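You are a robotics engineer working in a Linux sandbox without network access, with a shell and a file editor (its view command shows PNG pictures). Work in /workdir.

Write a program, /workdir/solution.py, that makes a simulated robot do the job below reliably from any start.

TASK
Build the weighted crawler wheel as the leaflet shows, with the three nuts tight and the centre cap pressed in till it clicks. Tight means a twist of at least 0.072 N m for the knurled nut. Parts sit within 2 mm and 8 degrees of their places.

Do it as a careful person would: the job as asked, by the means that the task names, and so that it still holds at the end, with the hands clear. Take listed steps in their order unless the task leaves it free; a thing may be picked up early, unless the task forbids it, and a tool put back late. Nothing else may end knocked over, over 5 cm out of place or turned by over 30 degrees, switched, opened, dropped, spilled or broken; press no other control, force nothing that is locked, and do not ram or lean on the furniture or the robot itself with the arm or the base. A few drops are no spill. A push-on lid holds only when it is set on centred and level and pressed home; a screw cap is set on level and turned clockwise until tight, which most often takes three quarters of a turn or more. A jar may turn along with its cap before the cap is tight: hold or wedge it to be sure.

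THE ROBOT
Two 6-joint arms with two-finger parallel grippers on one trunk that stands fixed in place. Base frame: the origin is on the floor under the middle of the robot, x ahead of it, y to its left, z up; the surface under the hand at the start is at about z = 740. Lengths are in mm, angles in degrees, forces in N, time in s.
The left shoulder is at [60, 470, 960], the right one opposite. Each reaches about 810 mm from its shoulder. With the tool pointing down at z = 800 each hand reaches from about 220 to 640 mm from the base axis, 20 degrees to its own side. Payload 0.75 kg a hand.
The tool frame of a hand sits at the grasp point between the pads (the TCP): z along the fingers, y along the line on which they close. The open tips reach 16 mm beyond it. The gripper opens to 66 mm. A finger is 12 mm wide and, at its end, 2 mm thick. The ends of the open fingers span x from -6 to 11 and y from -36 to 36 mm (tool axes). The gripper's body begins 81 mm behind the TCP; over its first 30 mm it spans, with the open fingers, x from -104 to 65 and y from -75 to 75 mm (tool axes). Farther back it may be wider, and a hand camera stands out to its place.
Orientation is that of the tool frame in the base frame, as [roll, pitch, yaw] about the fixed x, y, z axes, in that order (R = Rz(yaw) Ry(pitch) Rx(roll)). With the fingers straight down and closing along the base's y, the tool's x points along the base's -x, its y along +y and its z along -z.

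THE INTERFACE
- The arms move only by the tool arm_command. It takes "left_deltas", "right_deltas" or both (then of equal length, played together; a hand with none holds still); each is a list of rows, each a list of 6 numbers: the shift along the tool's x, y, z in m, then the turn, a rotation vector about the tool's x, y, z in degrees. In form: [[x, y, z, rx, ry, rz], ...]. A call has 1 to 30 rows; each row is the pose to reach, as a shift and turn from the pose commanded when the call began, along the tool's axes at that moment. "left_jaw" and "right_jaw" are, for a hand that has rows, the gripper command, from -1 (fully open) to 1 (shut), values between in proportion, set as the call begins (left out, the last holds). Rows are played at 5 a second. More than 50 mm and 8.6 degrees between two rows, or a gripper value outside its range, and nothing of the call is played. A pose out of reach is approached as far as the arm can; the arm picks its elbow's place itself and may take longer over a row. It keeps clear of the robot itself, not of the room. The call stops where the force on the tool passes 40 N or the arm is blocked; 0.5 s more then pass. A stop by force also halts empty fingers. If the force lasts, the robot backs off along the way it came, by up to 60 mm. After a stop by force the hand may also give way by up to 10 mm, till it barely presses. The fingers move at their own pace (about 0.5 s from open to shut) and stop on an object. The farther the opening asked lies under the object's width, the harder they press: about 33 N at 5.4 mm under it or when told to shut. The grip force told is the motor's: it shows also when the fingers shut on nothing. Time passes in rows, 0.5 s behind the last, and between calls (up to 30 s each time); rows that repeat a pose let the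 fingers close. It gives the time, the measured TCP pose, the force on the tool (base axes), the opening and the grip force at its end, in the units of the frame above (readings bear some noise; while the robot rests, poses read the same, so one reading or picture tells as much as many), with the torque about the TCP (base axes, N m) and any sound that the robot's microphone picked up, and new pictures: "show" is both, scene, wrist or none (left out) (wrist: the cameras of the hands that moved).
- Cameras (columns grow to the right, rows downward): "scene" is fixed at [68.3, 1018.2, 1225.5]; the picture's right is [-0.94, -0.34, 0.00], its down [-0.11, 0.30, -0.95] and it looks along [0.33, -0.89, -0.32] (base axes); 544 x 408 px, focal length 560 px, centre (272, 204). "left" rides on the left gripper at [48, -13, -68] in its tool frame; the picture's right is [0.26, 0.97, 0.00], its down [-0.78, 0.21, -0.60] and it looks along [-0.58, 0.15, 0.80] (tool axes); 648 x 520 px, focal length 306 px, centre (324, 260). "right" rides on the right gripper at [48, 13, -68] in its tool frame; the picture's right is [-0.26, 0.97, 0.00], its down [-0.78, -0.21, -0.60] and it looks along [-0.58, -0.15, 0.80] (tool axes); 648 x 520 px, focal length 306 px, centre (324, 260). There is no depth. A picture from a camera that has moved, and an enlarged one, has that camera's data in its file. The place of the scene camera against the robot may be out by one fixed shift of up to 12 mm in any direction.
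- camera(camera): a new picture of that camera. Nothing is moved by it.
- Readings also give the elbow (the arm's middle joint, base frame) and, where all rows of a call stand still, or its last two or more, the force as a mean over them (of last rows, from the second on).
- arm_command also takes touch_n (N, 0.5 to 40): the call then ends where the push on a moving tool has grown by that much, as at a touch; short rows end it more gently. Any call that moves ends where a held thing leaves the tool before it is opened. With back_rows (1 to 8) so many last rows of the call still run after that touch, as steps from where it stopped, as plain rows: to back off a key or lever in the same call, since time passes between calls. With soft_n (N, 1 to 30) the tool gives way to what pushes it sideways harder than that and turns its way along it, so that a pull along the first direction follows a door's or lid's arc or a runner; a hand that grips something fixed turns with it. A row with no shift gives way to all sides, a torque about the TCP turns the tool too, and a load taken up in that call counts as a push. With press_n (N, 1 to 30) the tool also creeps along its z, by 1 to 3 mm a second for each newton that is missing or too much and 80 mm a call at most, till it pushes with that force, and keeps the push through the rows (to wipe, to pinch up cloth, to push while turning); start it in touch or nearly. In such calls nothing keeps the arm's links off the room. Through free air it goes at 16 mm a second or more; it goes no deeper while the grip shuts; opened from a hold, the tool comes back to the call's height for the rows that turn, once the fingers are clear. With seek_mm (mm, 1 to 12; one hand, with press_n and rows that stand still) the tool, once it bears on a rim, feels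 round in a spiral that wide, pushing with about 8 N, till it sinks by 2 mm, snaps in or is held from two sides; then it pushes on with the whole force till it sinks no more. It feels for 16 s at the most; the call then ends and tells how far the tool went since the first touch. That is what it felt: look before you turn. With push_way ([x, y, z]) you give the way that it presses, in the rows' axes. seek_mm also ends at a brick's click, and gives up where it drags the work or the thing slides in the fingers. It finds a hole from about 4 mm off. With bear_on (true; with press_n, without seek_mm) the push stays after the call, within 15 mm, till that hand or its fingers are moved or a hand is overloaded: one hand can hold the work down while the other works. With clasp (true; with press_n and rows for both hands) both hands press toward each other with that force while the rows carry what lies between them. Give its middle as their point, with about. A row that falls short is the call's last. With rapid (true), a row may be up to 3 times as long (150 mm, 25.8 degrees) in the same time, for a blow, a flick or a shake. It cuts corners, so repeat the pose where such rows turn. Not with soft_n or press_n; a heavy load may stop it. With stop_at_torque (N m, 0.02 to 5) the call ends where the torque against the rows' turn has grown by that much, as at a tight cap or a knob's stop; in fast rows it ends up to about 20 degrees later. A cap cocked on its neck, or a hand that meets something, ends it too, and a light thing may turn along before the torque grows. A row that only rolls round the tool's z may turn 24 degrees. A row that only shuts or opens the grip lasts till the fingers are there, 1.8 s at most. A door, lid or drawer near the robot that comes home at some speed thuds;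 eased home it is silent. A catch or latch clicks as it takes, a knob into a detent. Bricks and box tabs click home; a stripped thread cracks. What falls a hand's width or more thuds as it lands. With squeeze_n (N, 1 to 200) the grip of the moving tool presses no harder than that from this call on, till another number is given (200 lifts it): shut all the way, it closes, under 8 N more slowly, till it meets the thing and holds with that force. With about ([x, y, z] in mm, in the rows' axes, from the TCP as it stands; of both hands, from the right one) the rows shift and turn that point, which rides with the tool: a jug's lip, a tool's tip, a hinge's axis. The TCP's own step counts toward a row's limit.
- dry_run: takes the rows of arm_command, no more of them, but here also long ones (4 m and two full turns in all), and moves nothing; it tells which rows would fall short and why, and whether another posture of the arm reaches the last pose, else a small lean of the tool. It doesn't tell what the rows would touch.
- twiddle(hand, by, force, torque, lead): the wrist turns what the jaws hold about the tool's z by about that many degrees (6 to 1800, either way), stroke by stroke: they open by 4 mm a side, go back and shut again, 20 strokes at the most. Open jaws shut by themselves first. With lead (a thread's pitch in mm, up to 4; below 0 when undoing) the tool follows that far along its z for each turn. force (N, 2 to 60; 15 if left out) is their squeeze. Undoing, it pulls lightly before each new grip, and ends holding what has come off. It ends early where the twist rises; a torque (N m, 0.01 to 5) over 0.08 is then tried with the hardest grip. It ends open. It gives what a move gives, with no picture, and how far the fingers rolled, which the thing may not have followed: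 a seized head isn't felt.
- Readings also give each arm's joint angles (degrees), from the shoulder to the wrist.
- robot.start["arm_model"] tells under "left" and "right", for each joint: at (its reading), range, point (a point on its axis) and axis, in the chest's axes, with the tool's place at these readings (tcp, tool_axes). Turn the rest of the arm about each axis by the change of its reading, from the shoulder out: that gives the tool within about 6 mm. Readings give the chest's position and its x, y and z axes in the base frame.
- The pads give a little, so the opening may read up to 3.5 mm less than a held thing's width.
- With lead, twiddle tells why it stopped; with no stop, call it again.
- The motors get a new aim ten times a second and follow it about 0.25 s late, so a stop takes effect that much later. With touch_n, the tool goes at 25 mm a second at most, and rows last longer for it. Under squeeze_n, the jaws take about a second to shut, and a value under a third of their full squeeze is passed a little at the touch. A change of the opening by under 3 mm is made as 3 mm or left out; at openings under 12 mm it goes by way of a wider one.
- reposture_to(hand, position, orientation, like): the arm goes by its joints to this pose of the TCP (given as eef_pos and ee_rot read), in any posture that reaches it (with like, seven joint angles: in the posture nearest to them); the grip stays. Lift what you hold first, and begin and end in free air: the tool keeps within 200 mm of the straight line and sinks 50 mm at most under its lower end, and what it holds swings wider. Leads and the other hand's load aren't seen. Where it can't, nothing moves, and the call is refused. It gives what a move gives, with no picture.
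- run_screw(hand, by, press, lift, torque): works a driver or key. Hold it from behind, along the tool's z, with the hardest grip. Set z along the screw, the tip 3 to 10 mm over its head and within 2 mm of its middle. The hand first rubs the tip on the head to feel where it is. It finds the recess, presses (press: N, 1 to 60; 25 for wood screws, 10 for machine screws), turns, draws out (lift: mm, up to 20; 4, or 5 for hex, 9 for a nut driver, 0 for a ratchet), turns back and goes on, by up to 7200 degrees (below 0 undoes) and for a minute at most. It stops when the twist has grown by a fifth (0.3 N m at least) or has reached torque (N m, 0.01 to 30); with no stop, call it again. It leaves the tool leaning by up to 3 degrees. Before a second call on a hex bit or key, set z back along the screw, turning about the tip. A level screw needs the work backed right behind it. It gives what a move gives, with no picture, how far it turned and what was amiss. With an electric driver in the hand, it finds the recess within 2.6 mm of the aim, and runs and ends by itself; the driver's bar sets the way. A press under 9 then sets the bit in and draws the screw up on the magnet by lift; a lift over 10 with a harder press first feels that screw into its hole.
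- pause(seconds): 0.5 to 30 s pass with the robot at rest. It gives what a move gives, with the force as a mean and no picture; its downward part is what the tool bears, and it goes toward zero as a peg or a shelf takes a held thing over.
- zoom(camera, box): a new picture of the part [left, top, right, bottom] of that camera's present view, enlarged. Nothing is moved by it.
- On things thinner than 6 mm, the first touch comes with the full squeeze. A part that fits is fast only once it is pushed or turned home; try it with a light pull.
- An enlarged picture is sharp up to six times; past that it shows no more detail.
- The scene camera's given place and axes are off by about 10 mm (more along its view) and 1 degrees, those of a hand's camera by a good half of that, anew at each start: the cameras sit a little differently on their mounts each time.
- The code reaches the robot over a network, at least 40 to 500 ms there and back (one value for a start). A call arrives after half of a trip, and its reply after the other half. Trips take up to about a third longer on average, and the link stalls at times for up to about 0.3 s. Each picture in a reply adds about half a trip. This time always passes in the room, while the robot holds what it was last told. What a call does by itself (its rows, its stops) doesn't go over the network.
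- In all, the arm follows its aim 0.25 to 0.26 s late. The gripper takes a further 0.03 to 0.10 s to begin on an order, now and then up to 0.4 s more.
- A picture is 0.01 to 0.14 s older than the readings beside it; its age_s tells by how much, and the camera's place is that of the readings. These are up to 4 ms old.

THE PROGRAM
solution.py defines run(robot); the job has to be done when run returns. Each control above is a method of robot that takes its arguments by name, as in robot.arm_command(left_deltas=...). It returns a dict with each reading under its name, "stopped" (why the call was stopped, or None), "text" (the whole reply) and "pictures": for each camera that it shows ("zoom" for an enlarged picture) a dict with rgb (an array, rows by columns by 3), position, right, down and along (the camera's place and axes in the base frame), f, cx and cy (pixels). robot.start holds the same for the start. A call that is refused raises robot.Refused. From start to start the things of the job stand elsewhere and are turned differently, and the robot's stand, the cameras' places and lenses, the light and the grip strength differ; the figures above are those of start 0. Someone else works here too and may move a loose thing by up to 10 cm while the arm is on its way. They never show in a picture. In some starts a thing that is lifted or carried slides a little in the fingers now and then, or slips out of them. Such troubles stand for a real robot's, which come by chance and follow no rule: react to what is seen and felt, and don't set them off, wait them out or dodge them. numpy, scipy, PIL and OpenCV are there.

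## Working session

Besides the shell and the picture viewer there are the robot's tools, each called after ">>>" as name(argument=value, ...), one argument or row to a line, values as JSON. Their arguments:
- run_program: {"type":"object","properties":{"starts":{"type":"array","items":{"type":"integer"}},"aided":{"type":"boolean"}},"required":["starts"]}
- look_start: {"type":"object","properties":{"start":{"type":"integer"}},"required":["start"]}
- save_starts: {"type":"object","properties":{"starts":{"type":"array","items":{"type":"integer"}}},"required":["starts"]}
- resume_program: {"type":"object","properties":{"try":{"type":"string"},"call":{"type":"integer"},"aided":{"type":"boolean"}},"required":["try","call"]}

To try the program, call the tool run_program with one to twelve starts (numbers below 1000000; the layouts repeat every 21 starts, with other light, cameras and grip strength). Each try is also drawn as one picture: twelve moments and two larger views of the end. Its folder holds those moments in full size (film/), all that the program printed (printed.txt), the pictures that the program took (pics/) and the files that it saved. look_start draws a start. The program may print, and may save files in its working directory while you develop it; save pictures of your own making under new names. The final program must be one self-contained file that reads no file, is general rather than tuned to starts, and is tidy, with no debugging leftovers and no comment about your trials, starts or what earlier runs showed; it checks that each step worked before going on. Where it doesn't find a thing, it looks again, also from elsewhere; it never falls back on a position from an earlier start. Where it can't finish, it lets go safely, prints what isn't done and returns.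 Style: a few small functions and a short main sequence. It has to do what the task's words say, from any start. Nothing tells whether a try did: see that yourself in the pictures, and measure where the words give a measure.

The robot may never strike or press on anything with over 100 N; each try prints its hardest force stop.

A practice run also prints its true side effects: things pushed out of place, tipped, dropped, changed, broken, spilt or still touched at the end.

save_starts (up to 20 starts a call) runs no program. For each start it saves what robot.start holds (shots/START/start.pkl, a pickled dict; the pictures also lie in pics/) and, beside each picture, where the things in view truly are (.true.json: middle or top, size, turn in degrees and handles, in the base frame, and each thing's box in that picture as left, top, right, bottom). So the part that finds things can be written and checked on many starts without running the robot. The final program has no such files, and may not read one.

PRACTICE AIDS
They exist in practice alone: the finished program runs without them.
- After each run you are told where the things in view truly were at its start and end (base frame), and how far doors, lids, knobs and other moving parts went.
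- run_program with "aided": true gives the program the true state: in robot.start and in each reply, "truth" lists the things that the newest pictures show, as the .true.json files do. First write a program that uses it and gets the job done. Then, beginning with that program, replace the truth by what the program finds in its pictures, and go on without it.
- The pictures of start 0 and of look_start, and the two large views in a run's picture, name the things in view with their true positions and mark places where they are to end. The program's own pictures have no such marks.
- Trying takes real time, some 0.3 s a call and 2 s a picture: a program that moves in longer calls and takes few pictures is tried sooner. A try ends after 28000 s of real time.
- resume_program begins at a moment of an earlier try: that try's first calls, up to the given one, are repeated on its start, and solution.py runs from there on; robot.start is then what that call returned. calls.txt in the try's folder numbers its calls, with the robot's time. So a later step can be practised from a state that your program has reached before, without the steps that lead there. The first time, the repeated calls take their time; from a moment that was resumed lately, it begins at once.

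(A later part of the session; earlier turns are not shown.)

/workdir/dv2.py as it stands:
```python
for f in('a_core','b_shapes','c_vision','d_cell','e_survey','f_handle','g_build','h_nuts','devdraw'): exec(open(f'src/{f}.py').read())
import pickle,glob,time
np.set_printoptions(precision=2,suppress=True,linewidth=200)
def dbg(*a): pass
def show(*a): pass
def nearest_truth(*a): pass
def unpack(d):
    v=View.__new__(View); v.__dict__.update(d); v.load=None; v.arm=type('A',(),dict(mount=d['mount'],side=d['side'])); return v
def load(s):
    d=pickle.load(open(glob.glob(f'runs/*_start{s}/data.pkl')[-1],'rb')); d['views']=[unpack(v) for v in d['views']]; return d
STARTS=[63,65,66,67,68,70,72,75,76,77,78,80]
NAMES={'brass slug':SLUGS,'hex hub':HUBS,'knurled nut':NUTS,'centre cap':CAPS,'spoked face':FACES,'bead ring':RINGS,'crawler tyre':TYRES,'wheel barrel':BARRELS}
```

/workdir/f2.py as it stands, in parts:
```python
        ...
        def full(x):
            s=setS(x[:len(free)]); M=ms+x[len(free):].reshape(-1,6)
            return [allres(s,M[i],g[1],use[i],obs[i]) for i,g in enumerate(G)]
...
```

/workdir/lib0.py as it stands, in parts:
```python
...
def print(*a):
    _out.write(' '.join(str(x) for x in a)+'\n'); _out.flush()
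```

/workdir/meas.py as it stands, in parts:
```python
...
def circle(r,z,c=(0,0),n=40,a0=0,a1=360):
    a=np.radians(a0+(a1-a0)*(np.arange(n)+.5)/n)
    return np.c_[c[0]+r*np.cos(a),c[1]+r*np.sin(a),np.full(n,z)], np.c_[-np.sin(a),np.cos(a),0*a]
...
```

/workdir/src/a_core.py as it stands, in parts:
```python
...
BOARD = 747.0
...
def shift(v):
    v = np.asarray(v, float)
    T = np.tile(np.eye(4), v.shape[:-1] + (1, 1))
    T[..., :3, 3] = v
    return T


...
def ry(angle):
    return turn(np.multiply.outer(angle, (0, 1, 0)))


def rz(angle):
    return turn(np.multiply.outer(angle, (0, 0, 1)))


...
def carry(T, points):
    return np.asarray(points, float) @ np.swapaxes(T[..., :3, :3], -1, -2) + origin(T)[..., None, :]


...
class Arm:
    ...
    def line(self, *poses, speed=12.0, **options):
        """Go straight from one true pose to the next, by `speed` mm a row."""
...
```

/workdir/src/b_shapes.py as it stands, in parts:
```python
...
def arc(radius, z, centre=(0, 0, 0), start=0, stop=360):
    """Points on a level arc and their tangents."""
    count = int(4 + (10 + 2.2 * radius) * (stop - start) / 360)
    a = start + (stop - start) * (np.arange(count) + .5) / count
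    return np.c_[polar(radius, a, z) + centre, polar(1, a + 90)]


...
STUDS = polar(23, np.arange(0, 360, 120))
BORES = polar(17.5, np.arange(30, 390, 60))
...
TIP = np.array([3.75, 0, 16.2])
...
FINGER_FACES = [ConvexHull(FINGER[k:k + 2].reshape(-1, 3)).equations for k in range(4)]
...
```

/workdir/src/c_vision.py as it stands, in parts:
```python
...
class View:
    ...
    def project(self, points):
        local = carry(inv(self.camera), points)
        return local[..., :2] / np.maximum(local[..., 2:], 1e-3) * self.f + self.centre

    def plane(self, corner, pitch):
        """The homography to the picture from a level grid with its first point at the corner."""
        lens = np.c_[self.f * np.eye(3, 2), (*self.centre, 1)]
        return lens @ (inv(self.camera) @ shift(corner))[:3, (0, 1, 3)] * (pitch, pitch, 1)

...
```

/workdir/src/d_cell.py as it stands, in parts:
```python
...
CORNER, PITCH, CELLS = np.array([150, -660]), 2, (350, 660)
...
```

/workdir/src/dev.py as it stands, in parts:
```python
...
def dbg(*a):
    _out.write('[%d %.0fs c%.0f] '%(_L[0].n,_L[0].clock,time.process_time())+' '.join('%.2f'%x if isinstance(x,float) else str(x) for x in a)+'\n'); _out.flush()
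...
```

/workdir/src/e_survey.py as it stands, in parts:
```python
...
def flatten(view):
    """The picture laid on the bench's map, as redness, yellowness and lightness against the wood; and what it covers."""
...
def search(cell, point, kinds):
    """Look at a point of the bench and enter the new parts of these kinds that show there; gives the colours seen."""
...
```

View /workdir/v/a.png

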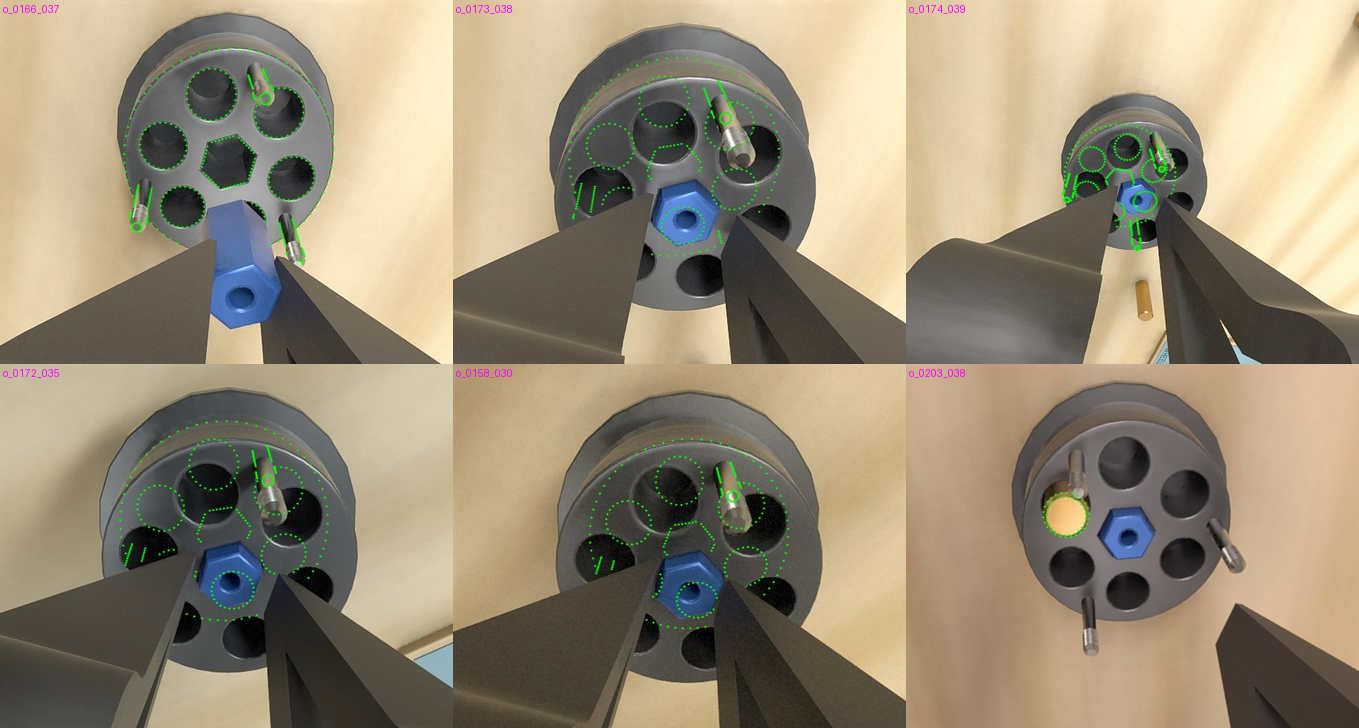

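```bash
cd /workdir && cat > st1.py <<'E'
import re,glob,sys,collections
import numpy as np
R=sys.argv[1]
rows=[]
for f in sorted(glob.glob(f'runs/{R}_*/dbg.txt')):
    phase='survey'
    for l in open(f):
        if 'checkpoint s2' in l: phase='near'
        m=re.search(r'\[(\d+) .*observe (.*) (left|right) (\S+) (\S+) \[(.*?)\] \[(.*?)\] (\S+) T (.*)',l)
        if m:
            t=m[9]; d=re.search(r'd(\d+) tilt (\S+)',t)
            rows.append((f.split('/')[1],int(m[1]),phase,m[2],float(m[4]),float(m[5]),float(m[8]),int(d[1]) if d else 999,d[2] if d else None))
for ph in('survey','near'):
  for k in sorted({r[3] for r in rows}):
    T=sorted(r[5] for r in rows if r[2]==ph and r[3]==k and r[7]<16); F=sorted(r[5] for r in rows if r[2]==ph and r[3]==k and r[7]>=16)
    print(ph,k,'true',len(T),T[:8],'med',np.median(T) if T else None,'| false',len(F),F[-8:])
print('fallback used / lean mismatch')
for r in rows:
    if r[5]>.52 and (r[7]>=16 or r[4]!=r[5] or abs(min(r[6],180-r[6])-min(float(r[8]),180-float(r[8])))>12): print(r)
E
python st1.py 029; grep "hub" runs/029_start85/dbg.txt | head -8 | cut -c1-220
```

```text
survey barrel true 11 [0.83, 0.87, 0.88, 0.92, 0.92, 0.93, 0.94, 0.94] med 0.93 | false 3 [0.14, 0.19, 0.93]
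survey bead ring true 12 [0.84, 0.87, 0.87, 0.87, 0.88, 0.88, 0.9, 0.9] med 0.89 | false 0 []
survey brass slug true 70 [0.6, 0.74, 0.76, 0.78, 0.79, 0.79, 0.79, 0.79] med 0.88 | false 16 [0.53, 0.53, 0.56, 0.58, 0.6, 0.61, 0.62, 0.68]
survey centre cap true 12 [0.79, 0.83, 0.84, 0.84, 0.86, 0.86, 0.87, 0.88] med 0.865 | false 5 [0.56, 0.58, 0.62, 0.63, 0.65]
survey hex hub true 11 [0.75, 0.76, 0.77, 0.81, 0.81, 0.82, 0.82, 0.83] med 0.82 | false 5 [0.43, 0.55, 0.55, 0.58, 0.6]
survey knurled nut true 36 [0.71, 0.75, 0.76, 0.78, 0.79, 0.8, 0.8, 0.8] med 0.845 | false 83 [0.7, 0.71, 0.72, 0.73, 0.73, 0.74, 0.76, 0.8]
survey spoked face true 12 [0.72, 0.76, 0.81, 0.83, 0.89, 0.89, 0.9, 0.91] med 0.895 | false 25 [0.11, 0.11, 0.15, 0.2, 0.2, 0.22, 0.23, 0.26]
survey tyre true 12 [0.72, 0.72, 0.72, 0.72, 0.74, 0.75, 0.77, 0.78] med 0.76 | false 0 []
near barrel true 10 [0.89, 0.9, 0.91, 0.91, 0.92, 0.92, 0.93, 0.93] med 0.92 | false 0 []
near bead ring true 0 [] med None | false 0 []
near brass slug true 13 [0.82, 0.83, 0.83, 0.83, 0.87, 0.87, 0.89, 0.89] med 0.89 | false 0 []
near centre cap true 1 [0.85] med 0.85 | false 0 []
near hex hub true 13 [0.65, 0.76, 0.77, 0.79, 0.79, 0.8, 0.8, 0.8] med 0.8 | false 1 [0.29]
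near knurled nut true 2 [0.88, 0.89] med 0.885 | false 0 []
near spoked face true 1 [0.78] med 0.78 | false 0 []
near tyre true 2 [0.69, 0.72] med 0.705 | false 0 []
fallback used / lean mismatch
('029_start101', 59, 'survey', 'knurled nut', 0.45, 0.67, 138.19, 217, '0')
('029_start101', 82, 'survey', 'knurled nut', 0.55, 0.55, 99.6, 175, '0')
('029_start101', 90, 'survey', 'centre cap', 0.47, 0.56, 45.34, 693, '90')
('029_start101', 91, 'survey', 'knurled nut', 0.56, 0.61, 48.0, 624, '0')
('029_start101', 92, 'survey', 'knurled nut', 0.61, 0.61, 108.09, 597, '0')
('029_start101', 100, 'survey', 'knurled nut', 0.61, 0.61, 90.98, 183, '0')
('029_start101', 101, 'survey', 'knurled nut', 0.62, 0.62, 99.3, 227, '0')
('029_start101', 104, 'survey', 'hex hub', 0.45, 0.55, 56.59, 313, '0')
('029_start101', 105, 'survey', 'knurled nut', 0.6, 0.6, 93.91, 143, '0')
('029_start103', 53, 'survey', 'brass slug', 0.35, 0.58, 132.6, 93, '0')
('029_start103', 54, 'survey', 'brass slug', 0.45, 0.61, 131.39, 55, '0')
('029_start103', 62, 'survey', 'brass slug', 0.47, 0.68, 129.38, 119, '0')
('029_start103', 88, 'survey', 'knurled nut', 0.55, 0.55, 90.32, 744, '90')
('029_start103', 91, 'survey', 'knurled nut', 0.58, 0.58, 104.99, 414, '90')
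('029_start85', 55, 'survey', 'knurled nut', 0.61, 0.61, 92.76, 296, '0')
('029_start85', 56, 'survey', 'knurled nut', 0.63, 0.63, 92.56, 324, '0')
('029_start85', 57, 'survey', 'knurled nut', 0.63, 0.63, 92.48, 363, '0')
('029_start85', 58, 'survey', 'knurled nut', 0.59, 0.59, 92.66, 297, '0')
('029_start85', 63, 'survey', 'knurled nut', 0.55, 0.6, 63.16, 299, '0')
('029_start85', 68, 'survey', 'knurled nut', 0.4, 0.62, 111.71, 89, '0')
('029_start85', 87, 'survey', 'knurled nut', 0.51, 0.74, 1.67, 416, '0')
('029_start85', 90, 'survey', 'centre cap', 0.51, 0.62, 123.2, 717, '90')
('029_start85', 91, 'survey', 'knurled nut', 0.6, 0.6, 87.81, 704, '0')
('029_start85', 98, 'survey', 'brass slug', 0.48, 0.56, 51.16, 328, '0')
('029_start86', 52, 'survey', 'knurled nut', 0.85, 0.85, 14.17, 11, '0')
('029_start86', 60, 'survey', 'knurled nut', 0.42, 0.53, 58.66, 269, '0')
('029_start86', 61, 'survey', 'knurled nut', 0.55, 0.73, 126.53, 109, '0')
('029_start86', 68, 'survey', 'knurled nut', 0.6, 0.6, 75.26, 423, '0')
('029_start86', 69, 'survey', 'knurled nut', 0.64, 0.64, 80.98, 377, '0')
('029_start86', 72, 'survey', 'knurled nut', 0.39, 0.7, 108.97, 255, '0')
('029_start86', 81, 'survey', 'knurled nut', 0.56, 0.56, 82.33, 106, '0')
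('029_start86', 82, 'survey', 'knurled nut', 0.59, 0.59, 97.76, 155, '0')
('029_start86', 96, 'survey', 'hex hub', 0.42, 0.6, 51.13, 423, '0')
('029_start87', 46, 'survey', 'knurled nut', 0.48, 0.59, 136.62, 429, '0')
('029_start87', 52, 'survey', 'brass slug', 0.37, 0.6, 131.04, 69, '0')
('029_start87', 53, 'survey', 'knurled nut', 0.61, 0.61, 92.36, 344, '0')
('029_start87', 76, 'survey', 'knurled nut', 0.56, 0.56, 97.53, 356, '0')
('029_start87', 77, 'survey', 'knurled nut', 0.59, 0.59, 97.67, 405, '0')
('029_start87', 83, 'survey', 'knurled nut', 0.57, 0.8, 72.09, 491, '0')
('029_start87', 87, 'survey', 'centre cap', 0.43, 0.58, 108.06, 747, '90')
('029_start87', 89, 'survey', 'knurled nut', 0.64, 0.69, 44.06, 814, '0')
('029_start87', 94, 'survey', 'knurled nut', 0.66, 0.66, 75.31, 492, '0')
('029_start88', 57, 'survey', 'knurled nut', 0.61, 0.7, 44.57, 301, '0')
('029_start88', 58, 'survey', 'knurled nut', 0.6, 0.7, 140.05, 352, '0')
('029_start88', 59, 'survey', 'knurled nut', 0.6, 0.6, 102.78, 283, '0')
('029_start88', 60, 'survey', 'knurled nut', 0.67, 0.67, 89.91, 298, '0')
('029_start88', 88, 'survey', 'knurled nut', 0.58, 0.58, 97.44, 324, '0')
('029_start88', 97, 'survey', 'knurled nut', 0.36, 0.59, 71.96, 420, '0')
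('029_start88', 98, 'survey', 'knurled nut', 0.43, 0.63, 51.71, 425, '0')
('029_start89', 64, 'survey', 'knurled nut', 0.76, 0.76, 90.23, 415, '0')
('029_start89', 68, 'survey', 'brass slug', 0.42, 0.53, 114.87, 110, '0')
('029_start89', 85, 'survey', 'knurled nut', 0.59, 0.59, 96.0, 436, '0')
('029_start89', 86, 'survey', 'knurled nut', 0.58, 0.58, 95.97, 389, '0')
('029_start89', 89, 'survey', 'knurled nut', 0.51, 0.64, 104.25, 445, '0')
('029_start89', 96, 'survey', 'knurled nut', 0.33, 0.53, 58.49, 626, '0')
('029_start89', 101, 'survey', 'knurled nut', 0.62, 0.62, 90.06, 402, '0')
('029_start92', 62, 'survey', 'knurled nut', 0.84, 0.84, 14.53, 10, '0')
('029_start92', 63, 'survey', 'knurled nut', 0.52, 0.72, 63.76, 177, '0')
('029_start92', 64, 'survey', 'knurled nut', 0.49, 0.67, 63.47, 270, '0')
('029_start92', 72, 'survey', 'knurled nut', 0.71, 0.71, 96.38, 128, '0')
('029_start92', 84, 'survey', 'knurled nut', 0.57, 0.57, 98.61, 226, '0')
('029_start92', 88, 'survey', 'knurled nut', 0.49, 0.73, 70.98, 329, '0')
('029_start92', 89, 'survey', 'knurled nut', 0.49, 0.59, 67.99, 172, '0')
('029_start92', 90, 'survey', 'knurled nut', 0.46, 0.62, 67.87, 175, '0')
('029_start92', 96, 'survey', 'knurled nut', 0.62, 0.62, 92.36, 226, '0')
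('029_start92', 101, 'survey', 'hex hub', 0.42, 0.58, 45.27, 173, '0')
('029_start93', 62, 'survey', 'knurled nut', 0.49, 0.61, 130.78, 191, '0')
('029_start93', 63, 'survey', 'knurled nut', 0.48, 0.6, 68.88, 247, '0')
('029_start93', 64, 'survey', 'knurled nut', 0.51, 0.7, 61.73, 184, '0')
('029_start93', 68, 'survey', 'knurled nut', 0.64, 0.64, 70.24, 215, '0')
('029_start93', 88, 'survey', 'centre cap', 0.54, 0.65, 130.36, 714, '90')
('029_start93', 89, 'survey', 'knurled nut', 0.65, 0.65, 93.12, 662, '0')
('029_start93', 92, 'survey', 'hex hub', 0.46, 0.55, 57.77, 98, '0')
('029_start93', 93, 'survey', 'knurled nut', 0.61, 0.61, 90.88, 309, '0')
('029_start93', 94, 'survey', 'knurled nut', 0.64, 0.64, 90.92, 308, '0')
('029_start93', 97, 'survey', 'knurled nut', 0.58, 0.65, 69.6, 163, '0')
('029_start96', 52, 'survey', 'knurled nut', 0.8, 0.8, 16.17, 8, '0')
('029_start96', 57, 'survey', 'knurled nut', 0.51, 0.68, 63.57, 293, '0')
('029_start96', 63, 'survey', 'brass slug', 0.46, 0.53, 133.12, 121, '0')
('029_start96', 82, 'survey', 'knurled nut', 0.59, 0.59, 95.84, 346, '0')
('029_start96', 95, 'survey', 'knurled nut', 0.48, 0.57, 49.51, 450, '0')
('029_start97', 45, 'survey', 'tyre', 0.52, 0.82, 7.45, 8, '8')
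('029_start97', 52, 'survey', 'knurled nut', 0.82, 0.82, 17.12, 5, '0')
('029_start97', 58, 'survey', 'knurled nut', 0.51, 0.67, 63.61, 365, '90')
('029_start97', 61, 'survey', 'knurled nut', 0.39, 0.57, 57.98, 42, '90')
('029_start97', 66, 'survey', 'knurled nut', 0.65, 0.65, 89.81, 63, '0')
('029_start97', 77, 'survey', 'knurled nut', 0.58, 0.58, 99.42, 477, '0')
('029_start97', 88, 'survey', 'knurled nut', 0.43, 0.58, 71.11, 517, '90')
('029_start97', 92, 'survey', 'knurled nut', 0.47, 0.64, 105.35, 612, '0')
('029_start99', 17, 'survey', 'barrel', 0.93, 0.93, 2.97, 17, '0')
('029_start99', 54, 'survey', 'brass slug', 0.35, 0.62, 131.23, 45, '0')
('029_start99', 56, 'survey', 'knurled nut', 0.64, 0.64, 93.42, 247, '0')
('029_start99', 57, 'survey', 'knurled nut', 0.63, 0.63, 93.35, 286, '0')
('029_start99', 58, 'survey', 'knurled nut', 0.59, 0.66, 142.6, 369, '0')
('029_start99', 66, 'survey', 'knurled nut', 0.57, 0.57, 4.69, 230, '0')
('029_start99', 70, 'survey', 'centre cap', 0.5, 0.88, 46.67, 6, '47')
('029_start99', 73, 'survey', 'knurled nut', 0.61, 0.61, 100.04, 167, '0')
('029_start99', 86, 'survey', 'knurled nut', 0.56, 0.56, 98.15, 266, '0')
('029_start99', 87, 'survey', 'knurled nut', 0.56, 0.56, 98.08, 267, '0')
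('029_start99', 88, 'survey', 'knurled nut', 0.68, 0.68, 90.02, 275, '0')
('029_start99', 93, 'survey', 'centre cap', 0.57, 0.63, 62.63, 1015, '47')
('029_start99', 94, 'survey', 'knurled nut', 0.63, 0.63, 88.37, 672, '0')
[184 433s c26] !!!! TROUBLE no hex hub is to be seen Traceback (most recent call last):
<run_path>.Trouble: no hex hub is to be seen
[228 550s c31] !!!! TROUBLE no hex hub is to be seen Traceback (most recent call last):
<run_path>.Trouble: no hex hub is to be seen
[272 663s c35] !!!! TROUBLE no hex hub is to be seen Traceback (most recent call last):
<run_path>.Trouble: no hex hub is to be seen
[297 725s c38]    observe hex hub left 0.29 0.29 [561.32 375.85 755.5 ] [11.95 14.6   0.5 ] 88.17 T [418.0, 227.0, 760.0] d207 tilt 0 yaw -18.0
[317 764s c40] !!!! TROUBLE no hex hub is to be seen Traceback (most recent call last):
```

```bash
cd /workdir && cat >> st1.py <<'E'
import cv2,pickle
pickle.dump(rows,open('rows.pkl','wb'))
ims=[]
for r in rows:
    if r[5]>.57 and r[7]>=16:
        im=cv2.resize(cv2.imread(glob.glob(f'runs/{r[0]}/o_%04d_*'%r[1])[0])[60:460,124:524],(150,150),interpolation=cv2.INTER_AREA); cv2.putText(im,r[3][-4:]+' %.2f'%r[5],(2,12),0,.45,(0,0,255)); ims.append(im)
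ims+=[ims[0]*0]*(-len(ims)%12); cv2.imwrite('v/a.png',np.vstack([np.hstack(ims[i:i+12]) for i in range(0,len(ims),12)]))
E
python st1.py 029 >/dev/null; ls runs/029_start85/pics | head -5; ls runs/029_start85/pics | wc -l
```

```text
000_left.json
000_left.png
000_right.json
000_right.png
000_scene.json
344
```

View /workdir/v/a.png

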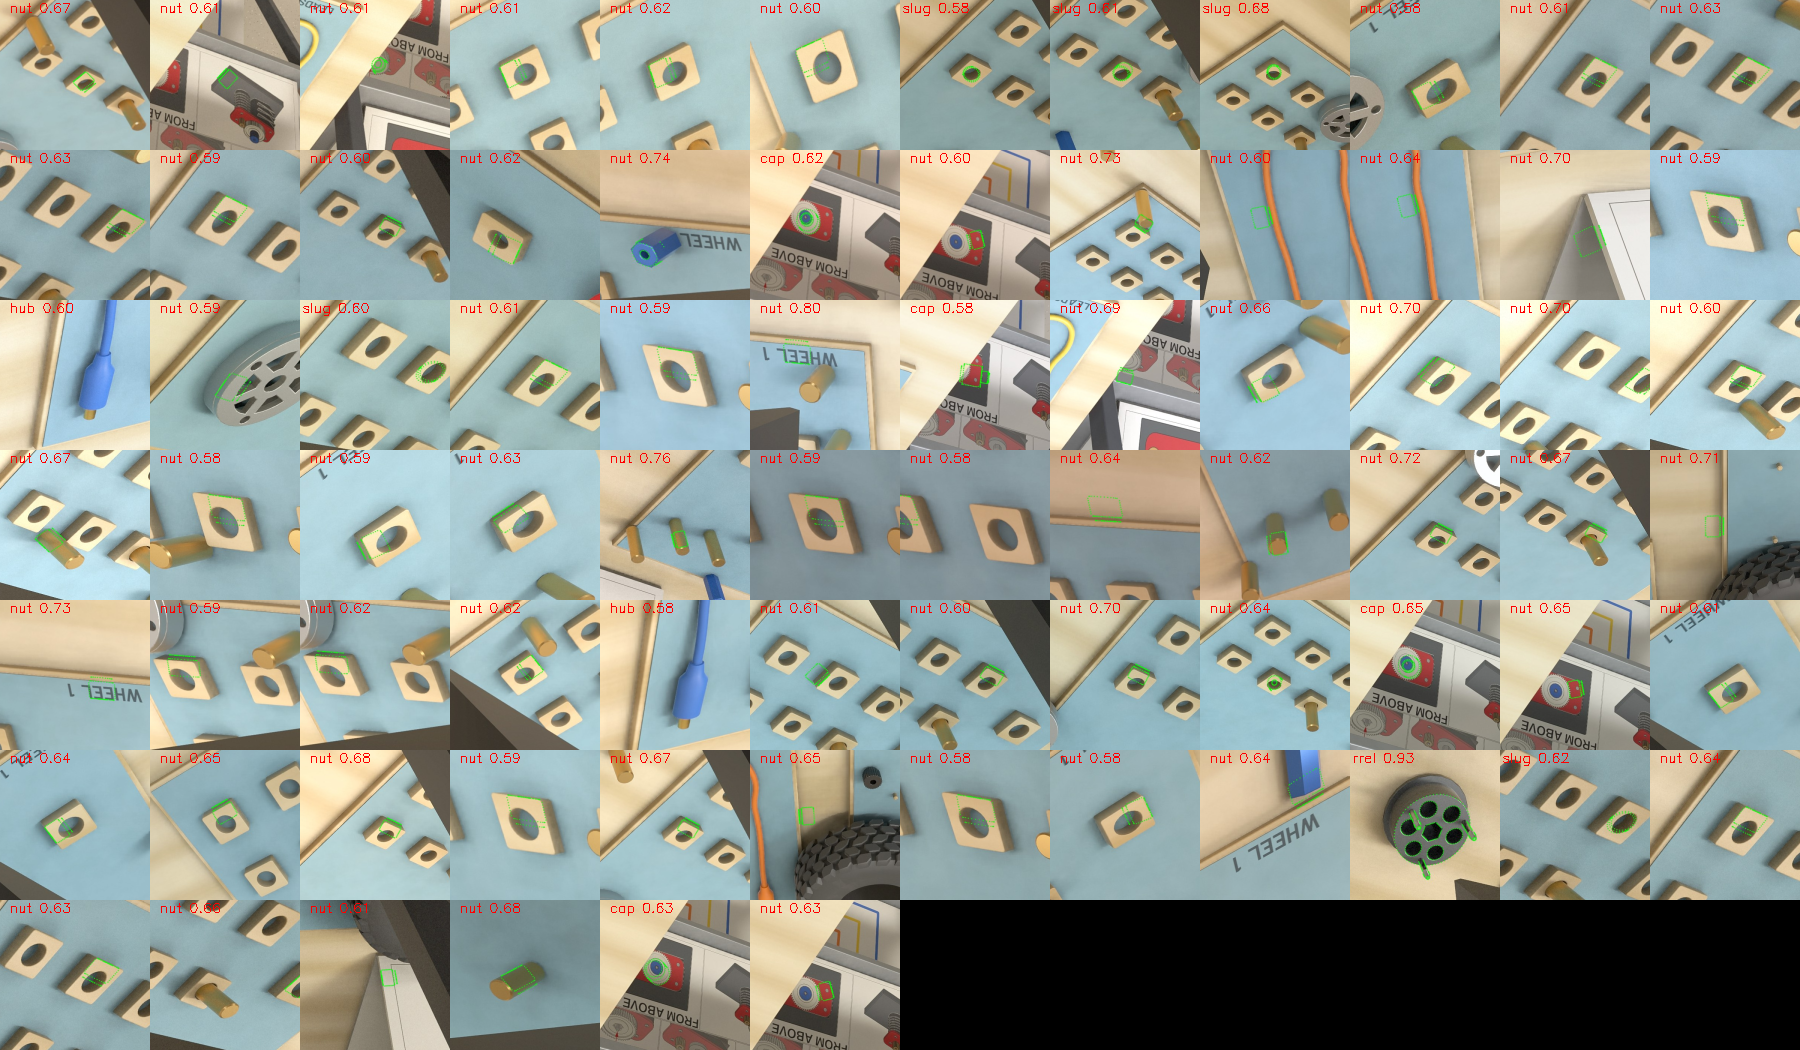

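```bash
cd /workdir && cat >> dv2.py <<'E'
import json
def shots(run):
    out=[]; f=open(f'runs/{run}/views.pkl','rb')
    while True:
        try: d=pickle.load(f)
        except EOFError: return out
        out.append(d)
def picture(run,n,name='zoom'):
    return cv2.imread(glob.glob(f'runs/{run}/pics/%03d_{name}.png'%n)[0])[...,::-1].copy()
E
ls runs/029_start85/pics | sed -n 7,40p | tr '\n' ' '; grep -n "camera\|zoom" runs/029_start85/calls.txt | head -30 | tr '\n' ';'
```

```text
003_zoom.json 003_zoom.png 006_zoom.json 006_zoom.png 008_zoom.json 008_zoom.png 012_zoom.json 012_zoom.png 014_zoom.json 014_zoom.png 017_zoom.json 017_zoom.png 019_right.json 019_right.png 020_zoom.json 020_zoom.png 023_zoom.json 023_zoom.png 026_zoom.json 026_zoom.png 028_zoom.json 028_zoom.png 031_zoom.json 031_zoom.png 035_zoom.json 035_zoom.png 039_zoom.json 039_zoom.png 043_zoom.json 043_zoom.png 046_zoom.json 046_zoom.png 048_zoom.json 048_zoom.png 3:3 4.7 s zoom;5:5 7.0 s zoom;7:7 9.4 s zoom;10:10 14.0 s zoom;12:12 16.3 s zoom;14:14 18.7 s zoom;16:16 23.2 s camera;17:17 24.1 s zoom;19:19 27.4 s zoom;21:21 33.9 s zoom;23:23 38.7 s zoom;25:25 42.7 s zoom;28:28 53.0 s zoom;31:31 63.6 s zoom;34:34 73.2 s zoom;36:36 77.8 s zoom;38:38 81.9 s zoom;41:41 96.1 s zoom;46:46 110.0 s camera;47:47 110.9 s zoom;48:48 111.5 s zoom;50:50 114.5 s camera;51:51 115.5 s zoom;52:52 116.2 s zoom;53:53 117.0 s zoom;54:54 117.7 s zoom;55:55 118.3 s zoom;56:56 119.8 s zoom;57:57 121.2 s zoom;58:58 122.7 s zoom;
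```

```bash
cd /workdir && cat >> dv2.py <<'E'
def picture_files(run):
    calls=[int(l.split()[0]) for l in open(f'runs/{run}/calls.txt') if l.split()[-1] in('zoom','camera')]
    files=sorted((f for f in glob.glob(f'runs/{run}/pics/*.png') if '/000_' not in f),key=lambda f:int(f.split('/')[-1].split('_')[0]))
    return dict(zip(calls[-len(files):],files))
def rgb_of(f): return cv2.imread(f)[...,::-1].copy()
def view_of(d,files):
    v=unpack(d); v.rgb=rgb_of(files[d['n']]); return v
def overview_of(d,files):
    n=max(k for k,f in files.items() if k<d['n'] and 'zoom' not in f and d['side'] in f); v=unpack(d); v.rgb=rgb_of(files[n]); j=json.load(open(files[n][:-3]+'json'))
    v.f=j['f']; v.centre=np.array([j['cx'],j['cy']])-.5; return v,n
E
cat runs/029_start85/pics/019_right.json | cut -c1-400; cat > q10.py <<'E'
exec(open('dv2.py').read())
rows=pickle.load(open('rows.pkl','rb')); out=[]
def ref(view):
    tones,seen=flatten(view)
    spots = np.dstack([*(np.indices(CELLS) * PITCH + CORNER[:, None, None]), np.full(CELLS, BOARD)])
    image = cv2.warpPerspective(np.log(view.rgb.astype(np.float32) + 8), view.plane(spots[0, 0], PITCH)[:, (1, 0, 2)],CELLS[::-1], flags=cv2.INTER_LINEAR | cv2.WARP_INVERSE_MAP)
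    return (image @ np.array([[1, 0, 0], [-1, 1, 1], [0, -1, 0]])-tones)[0,0]
for run in sorted({r[0] for r in rows}):
    files=picture_files(run); S={d['n']:d for d in shots(run)}; cache={}
    for r in rows:
        if r[0]!=run or r[5]<.5: continue
        d=S[r[1]]; v=view_of(d,files); name,T=d['items'][0]; shape=globals()[name]
        if r[2]=='survey':
            o,n=overview_of(d,files)
            if n not in cache: cache[n]=ref(o)
            cache[d['side']]=cache[n]
        w=cache[d['side']]
        tones=np.log(v.rgb.astype(np.float32)+8)@np.array([[1,0,0],[-1,1,1],[0,-1,0]])-w
        m=cv2.fillConvexPoly(np.zeros(v.rgb.shape[:2],np.uint8),cv2.convexHull(np.int32(v.project(carry(T,shape.skin)))),1)>0
        out.append((r,np.median(tones[m],0),np.percentile(tones[...,2],75),w,np.median(tones[m],0)+w))
pickle.dump(out,open('tones.pkl','wb'))
im=np.full((800,1600,3),255,np.uint8)
for j,k in enumerate(['knurled nut','brass slug','hex hub','centre cap']):
    for r,t,bg,w,raw in out:
        if r[3]==k:
            c=(0,160,0) if r[7]<16 and r[2]=='survey' else (255,0,0) if r[7]<16 else (0,0,255)
            sc=[400,300,150,90][j]
            cv2.circle(im,(int(400*j+200+sc*t[0]),int(200-sc*t[1])),3,c,-1); cv2.circle(im,(int(400*j+300+150*(t[2]-bg)),int(1000-600*r[5])),3,c,-1)
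    cv2.line(im,(400*j+200,0),(400*j+200,400),(0,0,0)); cv2.line(im,(400*j,200),(400*j+400,200),(0,0,0)); cv2.line(im,(400*j+300,400),(400*j+300,800),(0,0,0)); cv2.putText(im,k,(400*j+5,20),0,.6,(0,0,0))
    X=np.array([np.r_[t,t[2]-bg] for r,t,bg,w,raw in out if r[3]==k and r[7]<16]); print(k,X.min(0),X.max(0))
cv2.imwrite('v/a.png',im)
E
python q10.py
```

```text
{"position": [429.1, -178.9, 1064.0], "right": [-0.3611, 0.9323, 0.0204], "down": [0.7055, 0.2588, 0.6598], "along": [0.6098, 0.2526, -0.7512], "f": 306.3, "cx": 324.0, "cy": 260.0, "age_s": 0.036}
knurled nut [-0.09 -0.21 -1.51 -1.49] [ 0.01 -0.06  0.05 -0.23]
brass slug [-0.19  0.03 -0.81 -0.73] [0.28 0.64 0.26 0.11]
hex hub [-0.8  -0.96 -1.13 -1.05] [-0.47 -0.74 -0.49 -0.57]
centre cap [ 1.31 -0.24 -1.77 -1.69] [ 1.59 -0.13 -1.31 -1.33]
```

View /workdir/v/a.png

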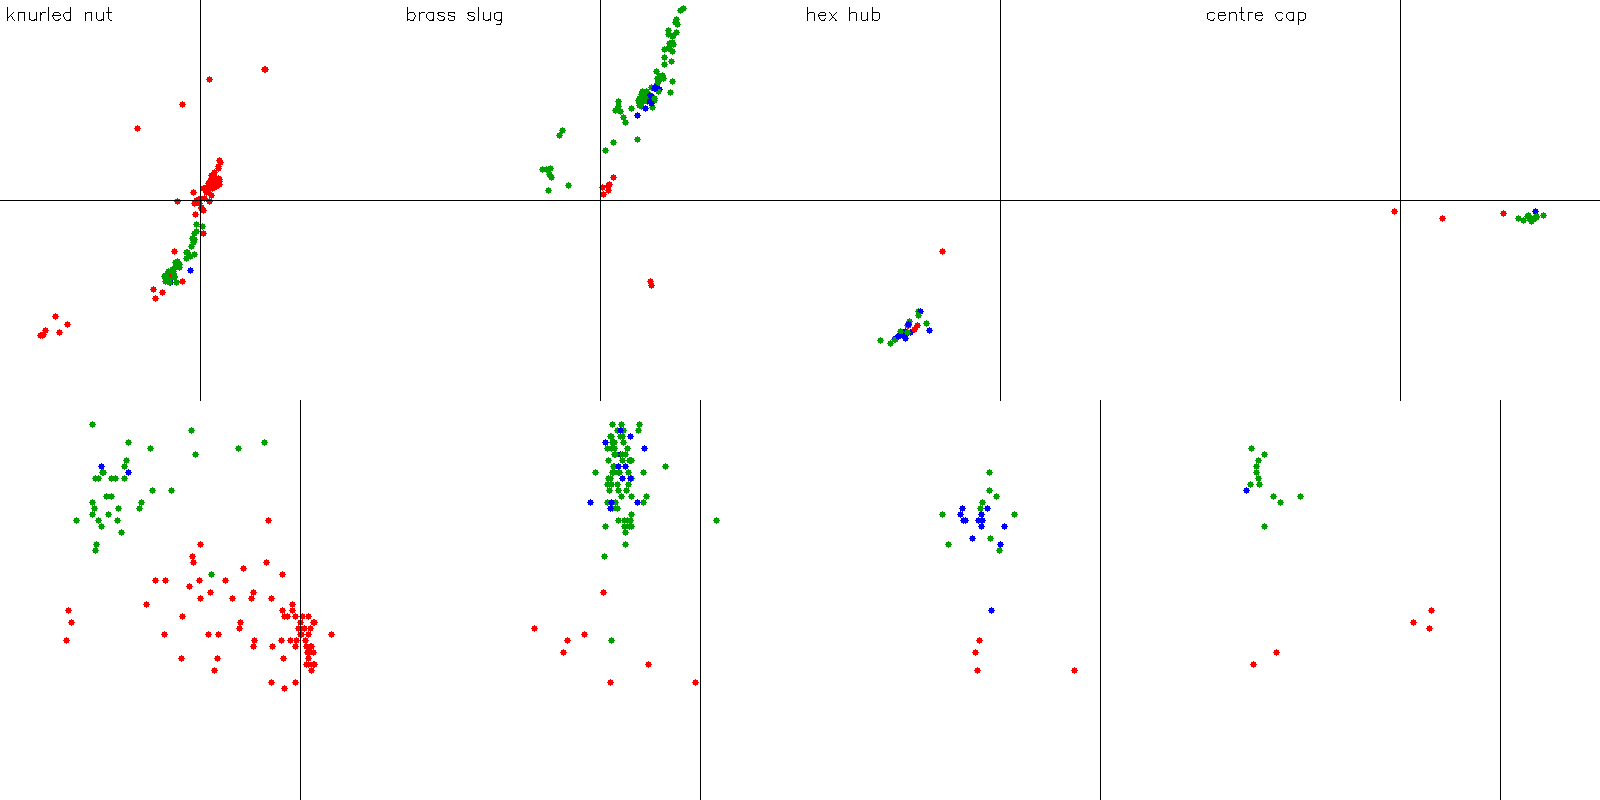

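```bash
cd /workdir && cat > st2.py <<'E'
exec(open('dv2.py').read())
import base64,zlib,sys,collections
def ck(f): return pickle.loads(zlib.decompress(base64.b64decode(open(f).read())))
for f in sorted(glob.glob(f'runs/{sys.argv[1]}_*/ck_*_s2.txt')):
    st=ck(f); print(f.split('/')[1],st['clock'],{k:sorted([round(p[3],2) for p in st['loose'] if p[0]==k])[::-1][:7] for k in('SLUGS','NUTS','HUBS','CAPS')})
E
python st2.py 029; python - <<'E'
import os; os.chdir('/workdir')
exec(open('dv2.py').read())
def off_fingers(points, opening):
    points = np.where([0,1,0], abs(points) - opening/2, points)
    return np.min([(points @ faces[:, :3].T + faces[:, 3]).max(-1) for faces in FINGER_FACES], 0)
studs=np.vstack([arc(2,51,s)[:,:3] for s in STUDS]); nuts=np.vstack([arc(6.5,56.6,s)[:,:3] for s in STUDS])
for name,pts,place,tipz,w in[('hub',studs,(0,0,0),14.8+17.5-1.5,12.5),('hub8',studs,(0,0,0),17.8+17.5-1.5,12.5),('slug',studs,BORES[0],14.8+22.5-1.5,11),('cap',nuts,(0,0,0),33.8+13.5,15.8),('cap17',nuts,(0,0,0),33.8+17,15.8)]:
    for m in(-1.5,4,6.5):
        c=[off_fingers(carry(inv(shift(np.add(place,(0,0,tipz)))@rz(a)@ry(180)@shift(-TIP)),pts),w+m).min() for a in range(0,360 if name=='slug' else 120,15)]
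        print(name,m,np.round(c,1))
E
```

```text
029_start101 157.5 {'SLUGS': [0.89, 0.88, 0.88, 0.86, 0.82, 0.81], 'NUTS': [0.92, 0.8, 0.78, 0.67, 0.62, 0.61, 0.61], 'HUBS': [0.75, 0.55], 'CAPS': [0.87, 0.56]}
029_start103 159.7 {'SLUGS': [0.9, 0.87, 0.86, 0.83, 0.83, 0.79, 0.68], 'NUTS': [0.96, 0.87, 0.79, 0.58, 0.55], 'HUBS': [0.88], 'CAPS': [0.86]}
029_start85 193.6 {'SLUGS': [0.93, 0.93, 0.92, 0.91, 0.89, 0.78, 0.56], 'NUTS': [0.82, 0.8, 0.75, 0.74, 0.63, 0.63, 0.62], 'HUBS': [], 'CAPS': [0.79, 0.62]}
029_start86 150.3 {'SLUGS': [0.93, 0.91, 0.9, 0.88, 0.82, 0.8], 'NUTS': [0.93, 0.91, 0.85, 0.73, 0.7, 0.64, 0.6], 'HUBS': [0.76, 0.6], 'CAPS': [0.84]}
029_start87 142.2 {'SLUGS': [0.94, 0.91, 0.88, 0.85, 0.83, 0.8, 0.6], 'NUTS': [0.84, 0.81, 0.8, 0.71, 0.69, 0.66, 0.61], 'HUBS': [0.83], 'CAPS': [0.83, 0.58]}
029_start88 150.1 {'SLUGS': [0.96, 0.95, 0.9, 0.9, 0.88, 0.84], 'NUTS': [0.82, 0.81, 0.76, 0.7, 0.7, 0.67, 0.6], 'HUBS': [0.81], 'CAPS': [0.86]}
029_start89 173.1 {'SLUGS': [0.94, 0.92, 0.85, 0.84, 0.8, 0.53], 'NUTS': [0.9, 0.87, 0.83, 0.76, 0.64, 0.59, 0.58], 'HUBS': [0.82], 'CAPS': [0.84]}
029_start92 152.6 {'SLUGS': [0.94, 0.88, 0.88, 0.86, 0.8, 0.74], 'NUTS': [0.92, 0.89, 0.84, 0.73, 0.72, 0.71, 0.67], 'HUBS': [0.77, 0.58], 'CAPS': [0.9]}
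029_start93 185.3 {'SLUGS': [0.94, 0.86, 0.85, 0.84, 0.8, 0.79], 'NUTS': [0.95, 0.85, 0.84, 0.7, 0.65, 0.65, 0.64], 'HUBS': [0.82, 0.55], 'CAPS': [0.89, 0.65]}
029_start96 152.0 {'SLUGS': [0.96, 0.95, 0.95, 0.91, 0.87, 0.79, 0.53], 'NUTS': [0.88, 0.87, 0.8, 0.68, 0.59, 0.57], 'HUBS': [0.81], 'CAPS': [0.91]}
029_start97 159.1 {'SLUGS': [0.94, 0.93, 0.92, 0.89, 0.79, 0.6], 'NUTS': [0.93, 0.87, 0.82, 0.67, 0.65, 0.64, 0.58], 'HUBS': [0.85], 'CAPS': [0.92]}
029_start99 193.6 {'SLUGS': [0.96, 0.92, 0.9, 0.87, 0.76, 0.62], 'NUTS': [0.88, 0.87, 0.83, 0.68, 0.66, 0.64, 0.63], 'HUBS': [0.84], 'CAPS': [0.88, 0.63]}
hub -1.5 [1.9 3.5 4.3 1.9 1.4 1.9 4.3 3.5]
hub 4 [ 0.6  1.   1.8  1.  -1.   1.   1.8  1. ]
hub 6.5 [ 0.6 -0.1  0.6 -0.1 -1.8 -0.1  0.6 -0.1]
hub8 -1.5 [2.8 4.8 5.5 3.  2.7 3.  5.5 4.8]
hub8 4 [1.4 2.3 3.  2.3 0.3 2.3 3.  2.3]
hub8 6.5 [ 1.2  1.1  1.8  1.1 -0.6  1.1  1.8  1.1]
slug -1.5 [-3.3 -3.4 -3.3 -3.3 -3.4 -3.1 -1.1  0.6  2.3  3.7  1.7 -0.1 -2.  -3.4 -3.3 -3.3 -3.4 -3.1 -2.9 -0.7  1.8  3.6  0.6 -1.6]
slug 4 [-1.8 -3.4 -3.2 -3.2 -3.2 -2.3 -0.2  2.   4.6  6.3  3.3  1.1 -1.3 -3.1 -3.2 -3.2 -3.2 -2.8 -0.8  1.7  4.6  6.3  3.3  0.6]
slug 6.5 [-0.5 -2.2 -3.2 -3.4 -2.9 -1.6  0.5  2.9  5.8  7.6  4.6  1.8 -0.4 -2.2 -3.2 -3.4 -2.9 -1.6  0.4  2.9  5.8  7.6  4.6  1.8]
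cap -1.5 [1.3 2.4 3.1 1.6 0.7 1.8 3.1 2.4]
cap 4 [ 0.2 -0.2  0.6 -0.2 -0.8 -0.2  0.6 -0.2]
cap 6.5 [-0.6 -1.3 -0.6 -1.3 -1.3 -1.3 -0.6 -1.2]
cap17 -1.5 [2.6 3.8 4.5 2.9 2.2 3.  4.5 3.7]
cap17 4 [0.9 1.3 2.  1.3 0.6 1.3 2.  1.3]
cap17 6.5 [0.8 0.1 0.8 0.1 0.1 0.1 0.9 0.2]
```

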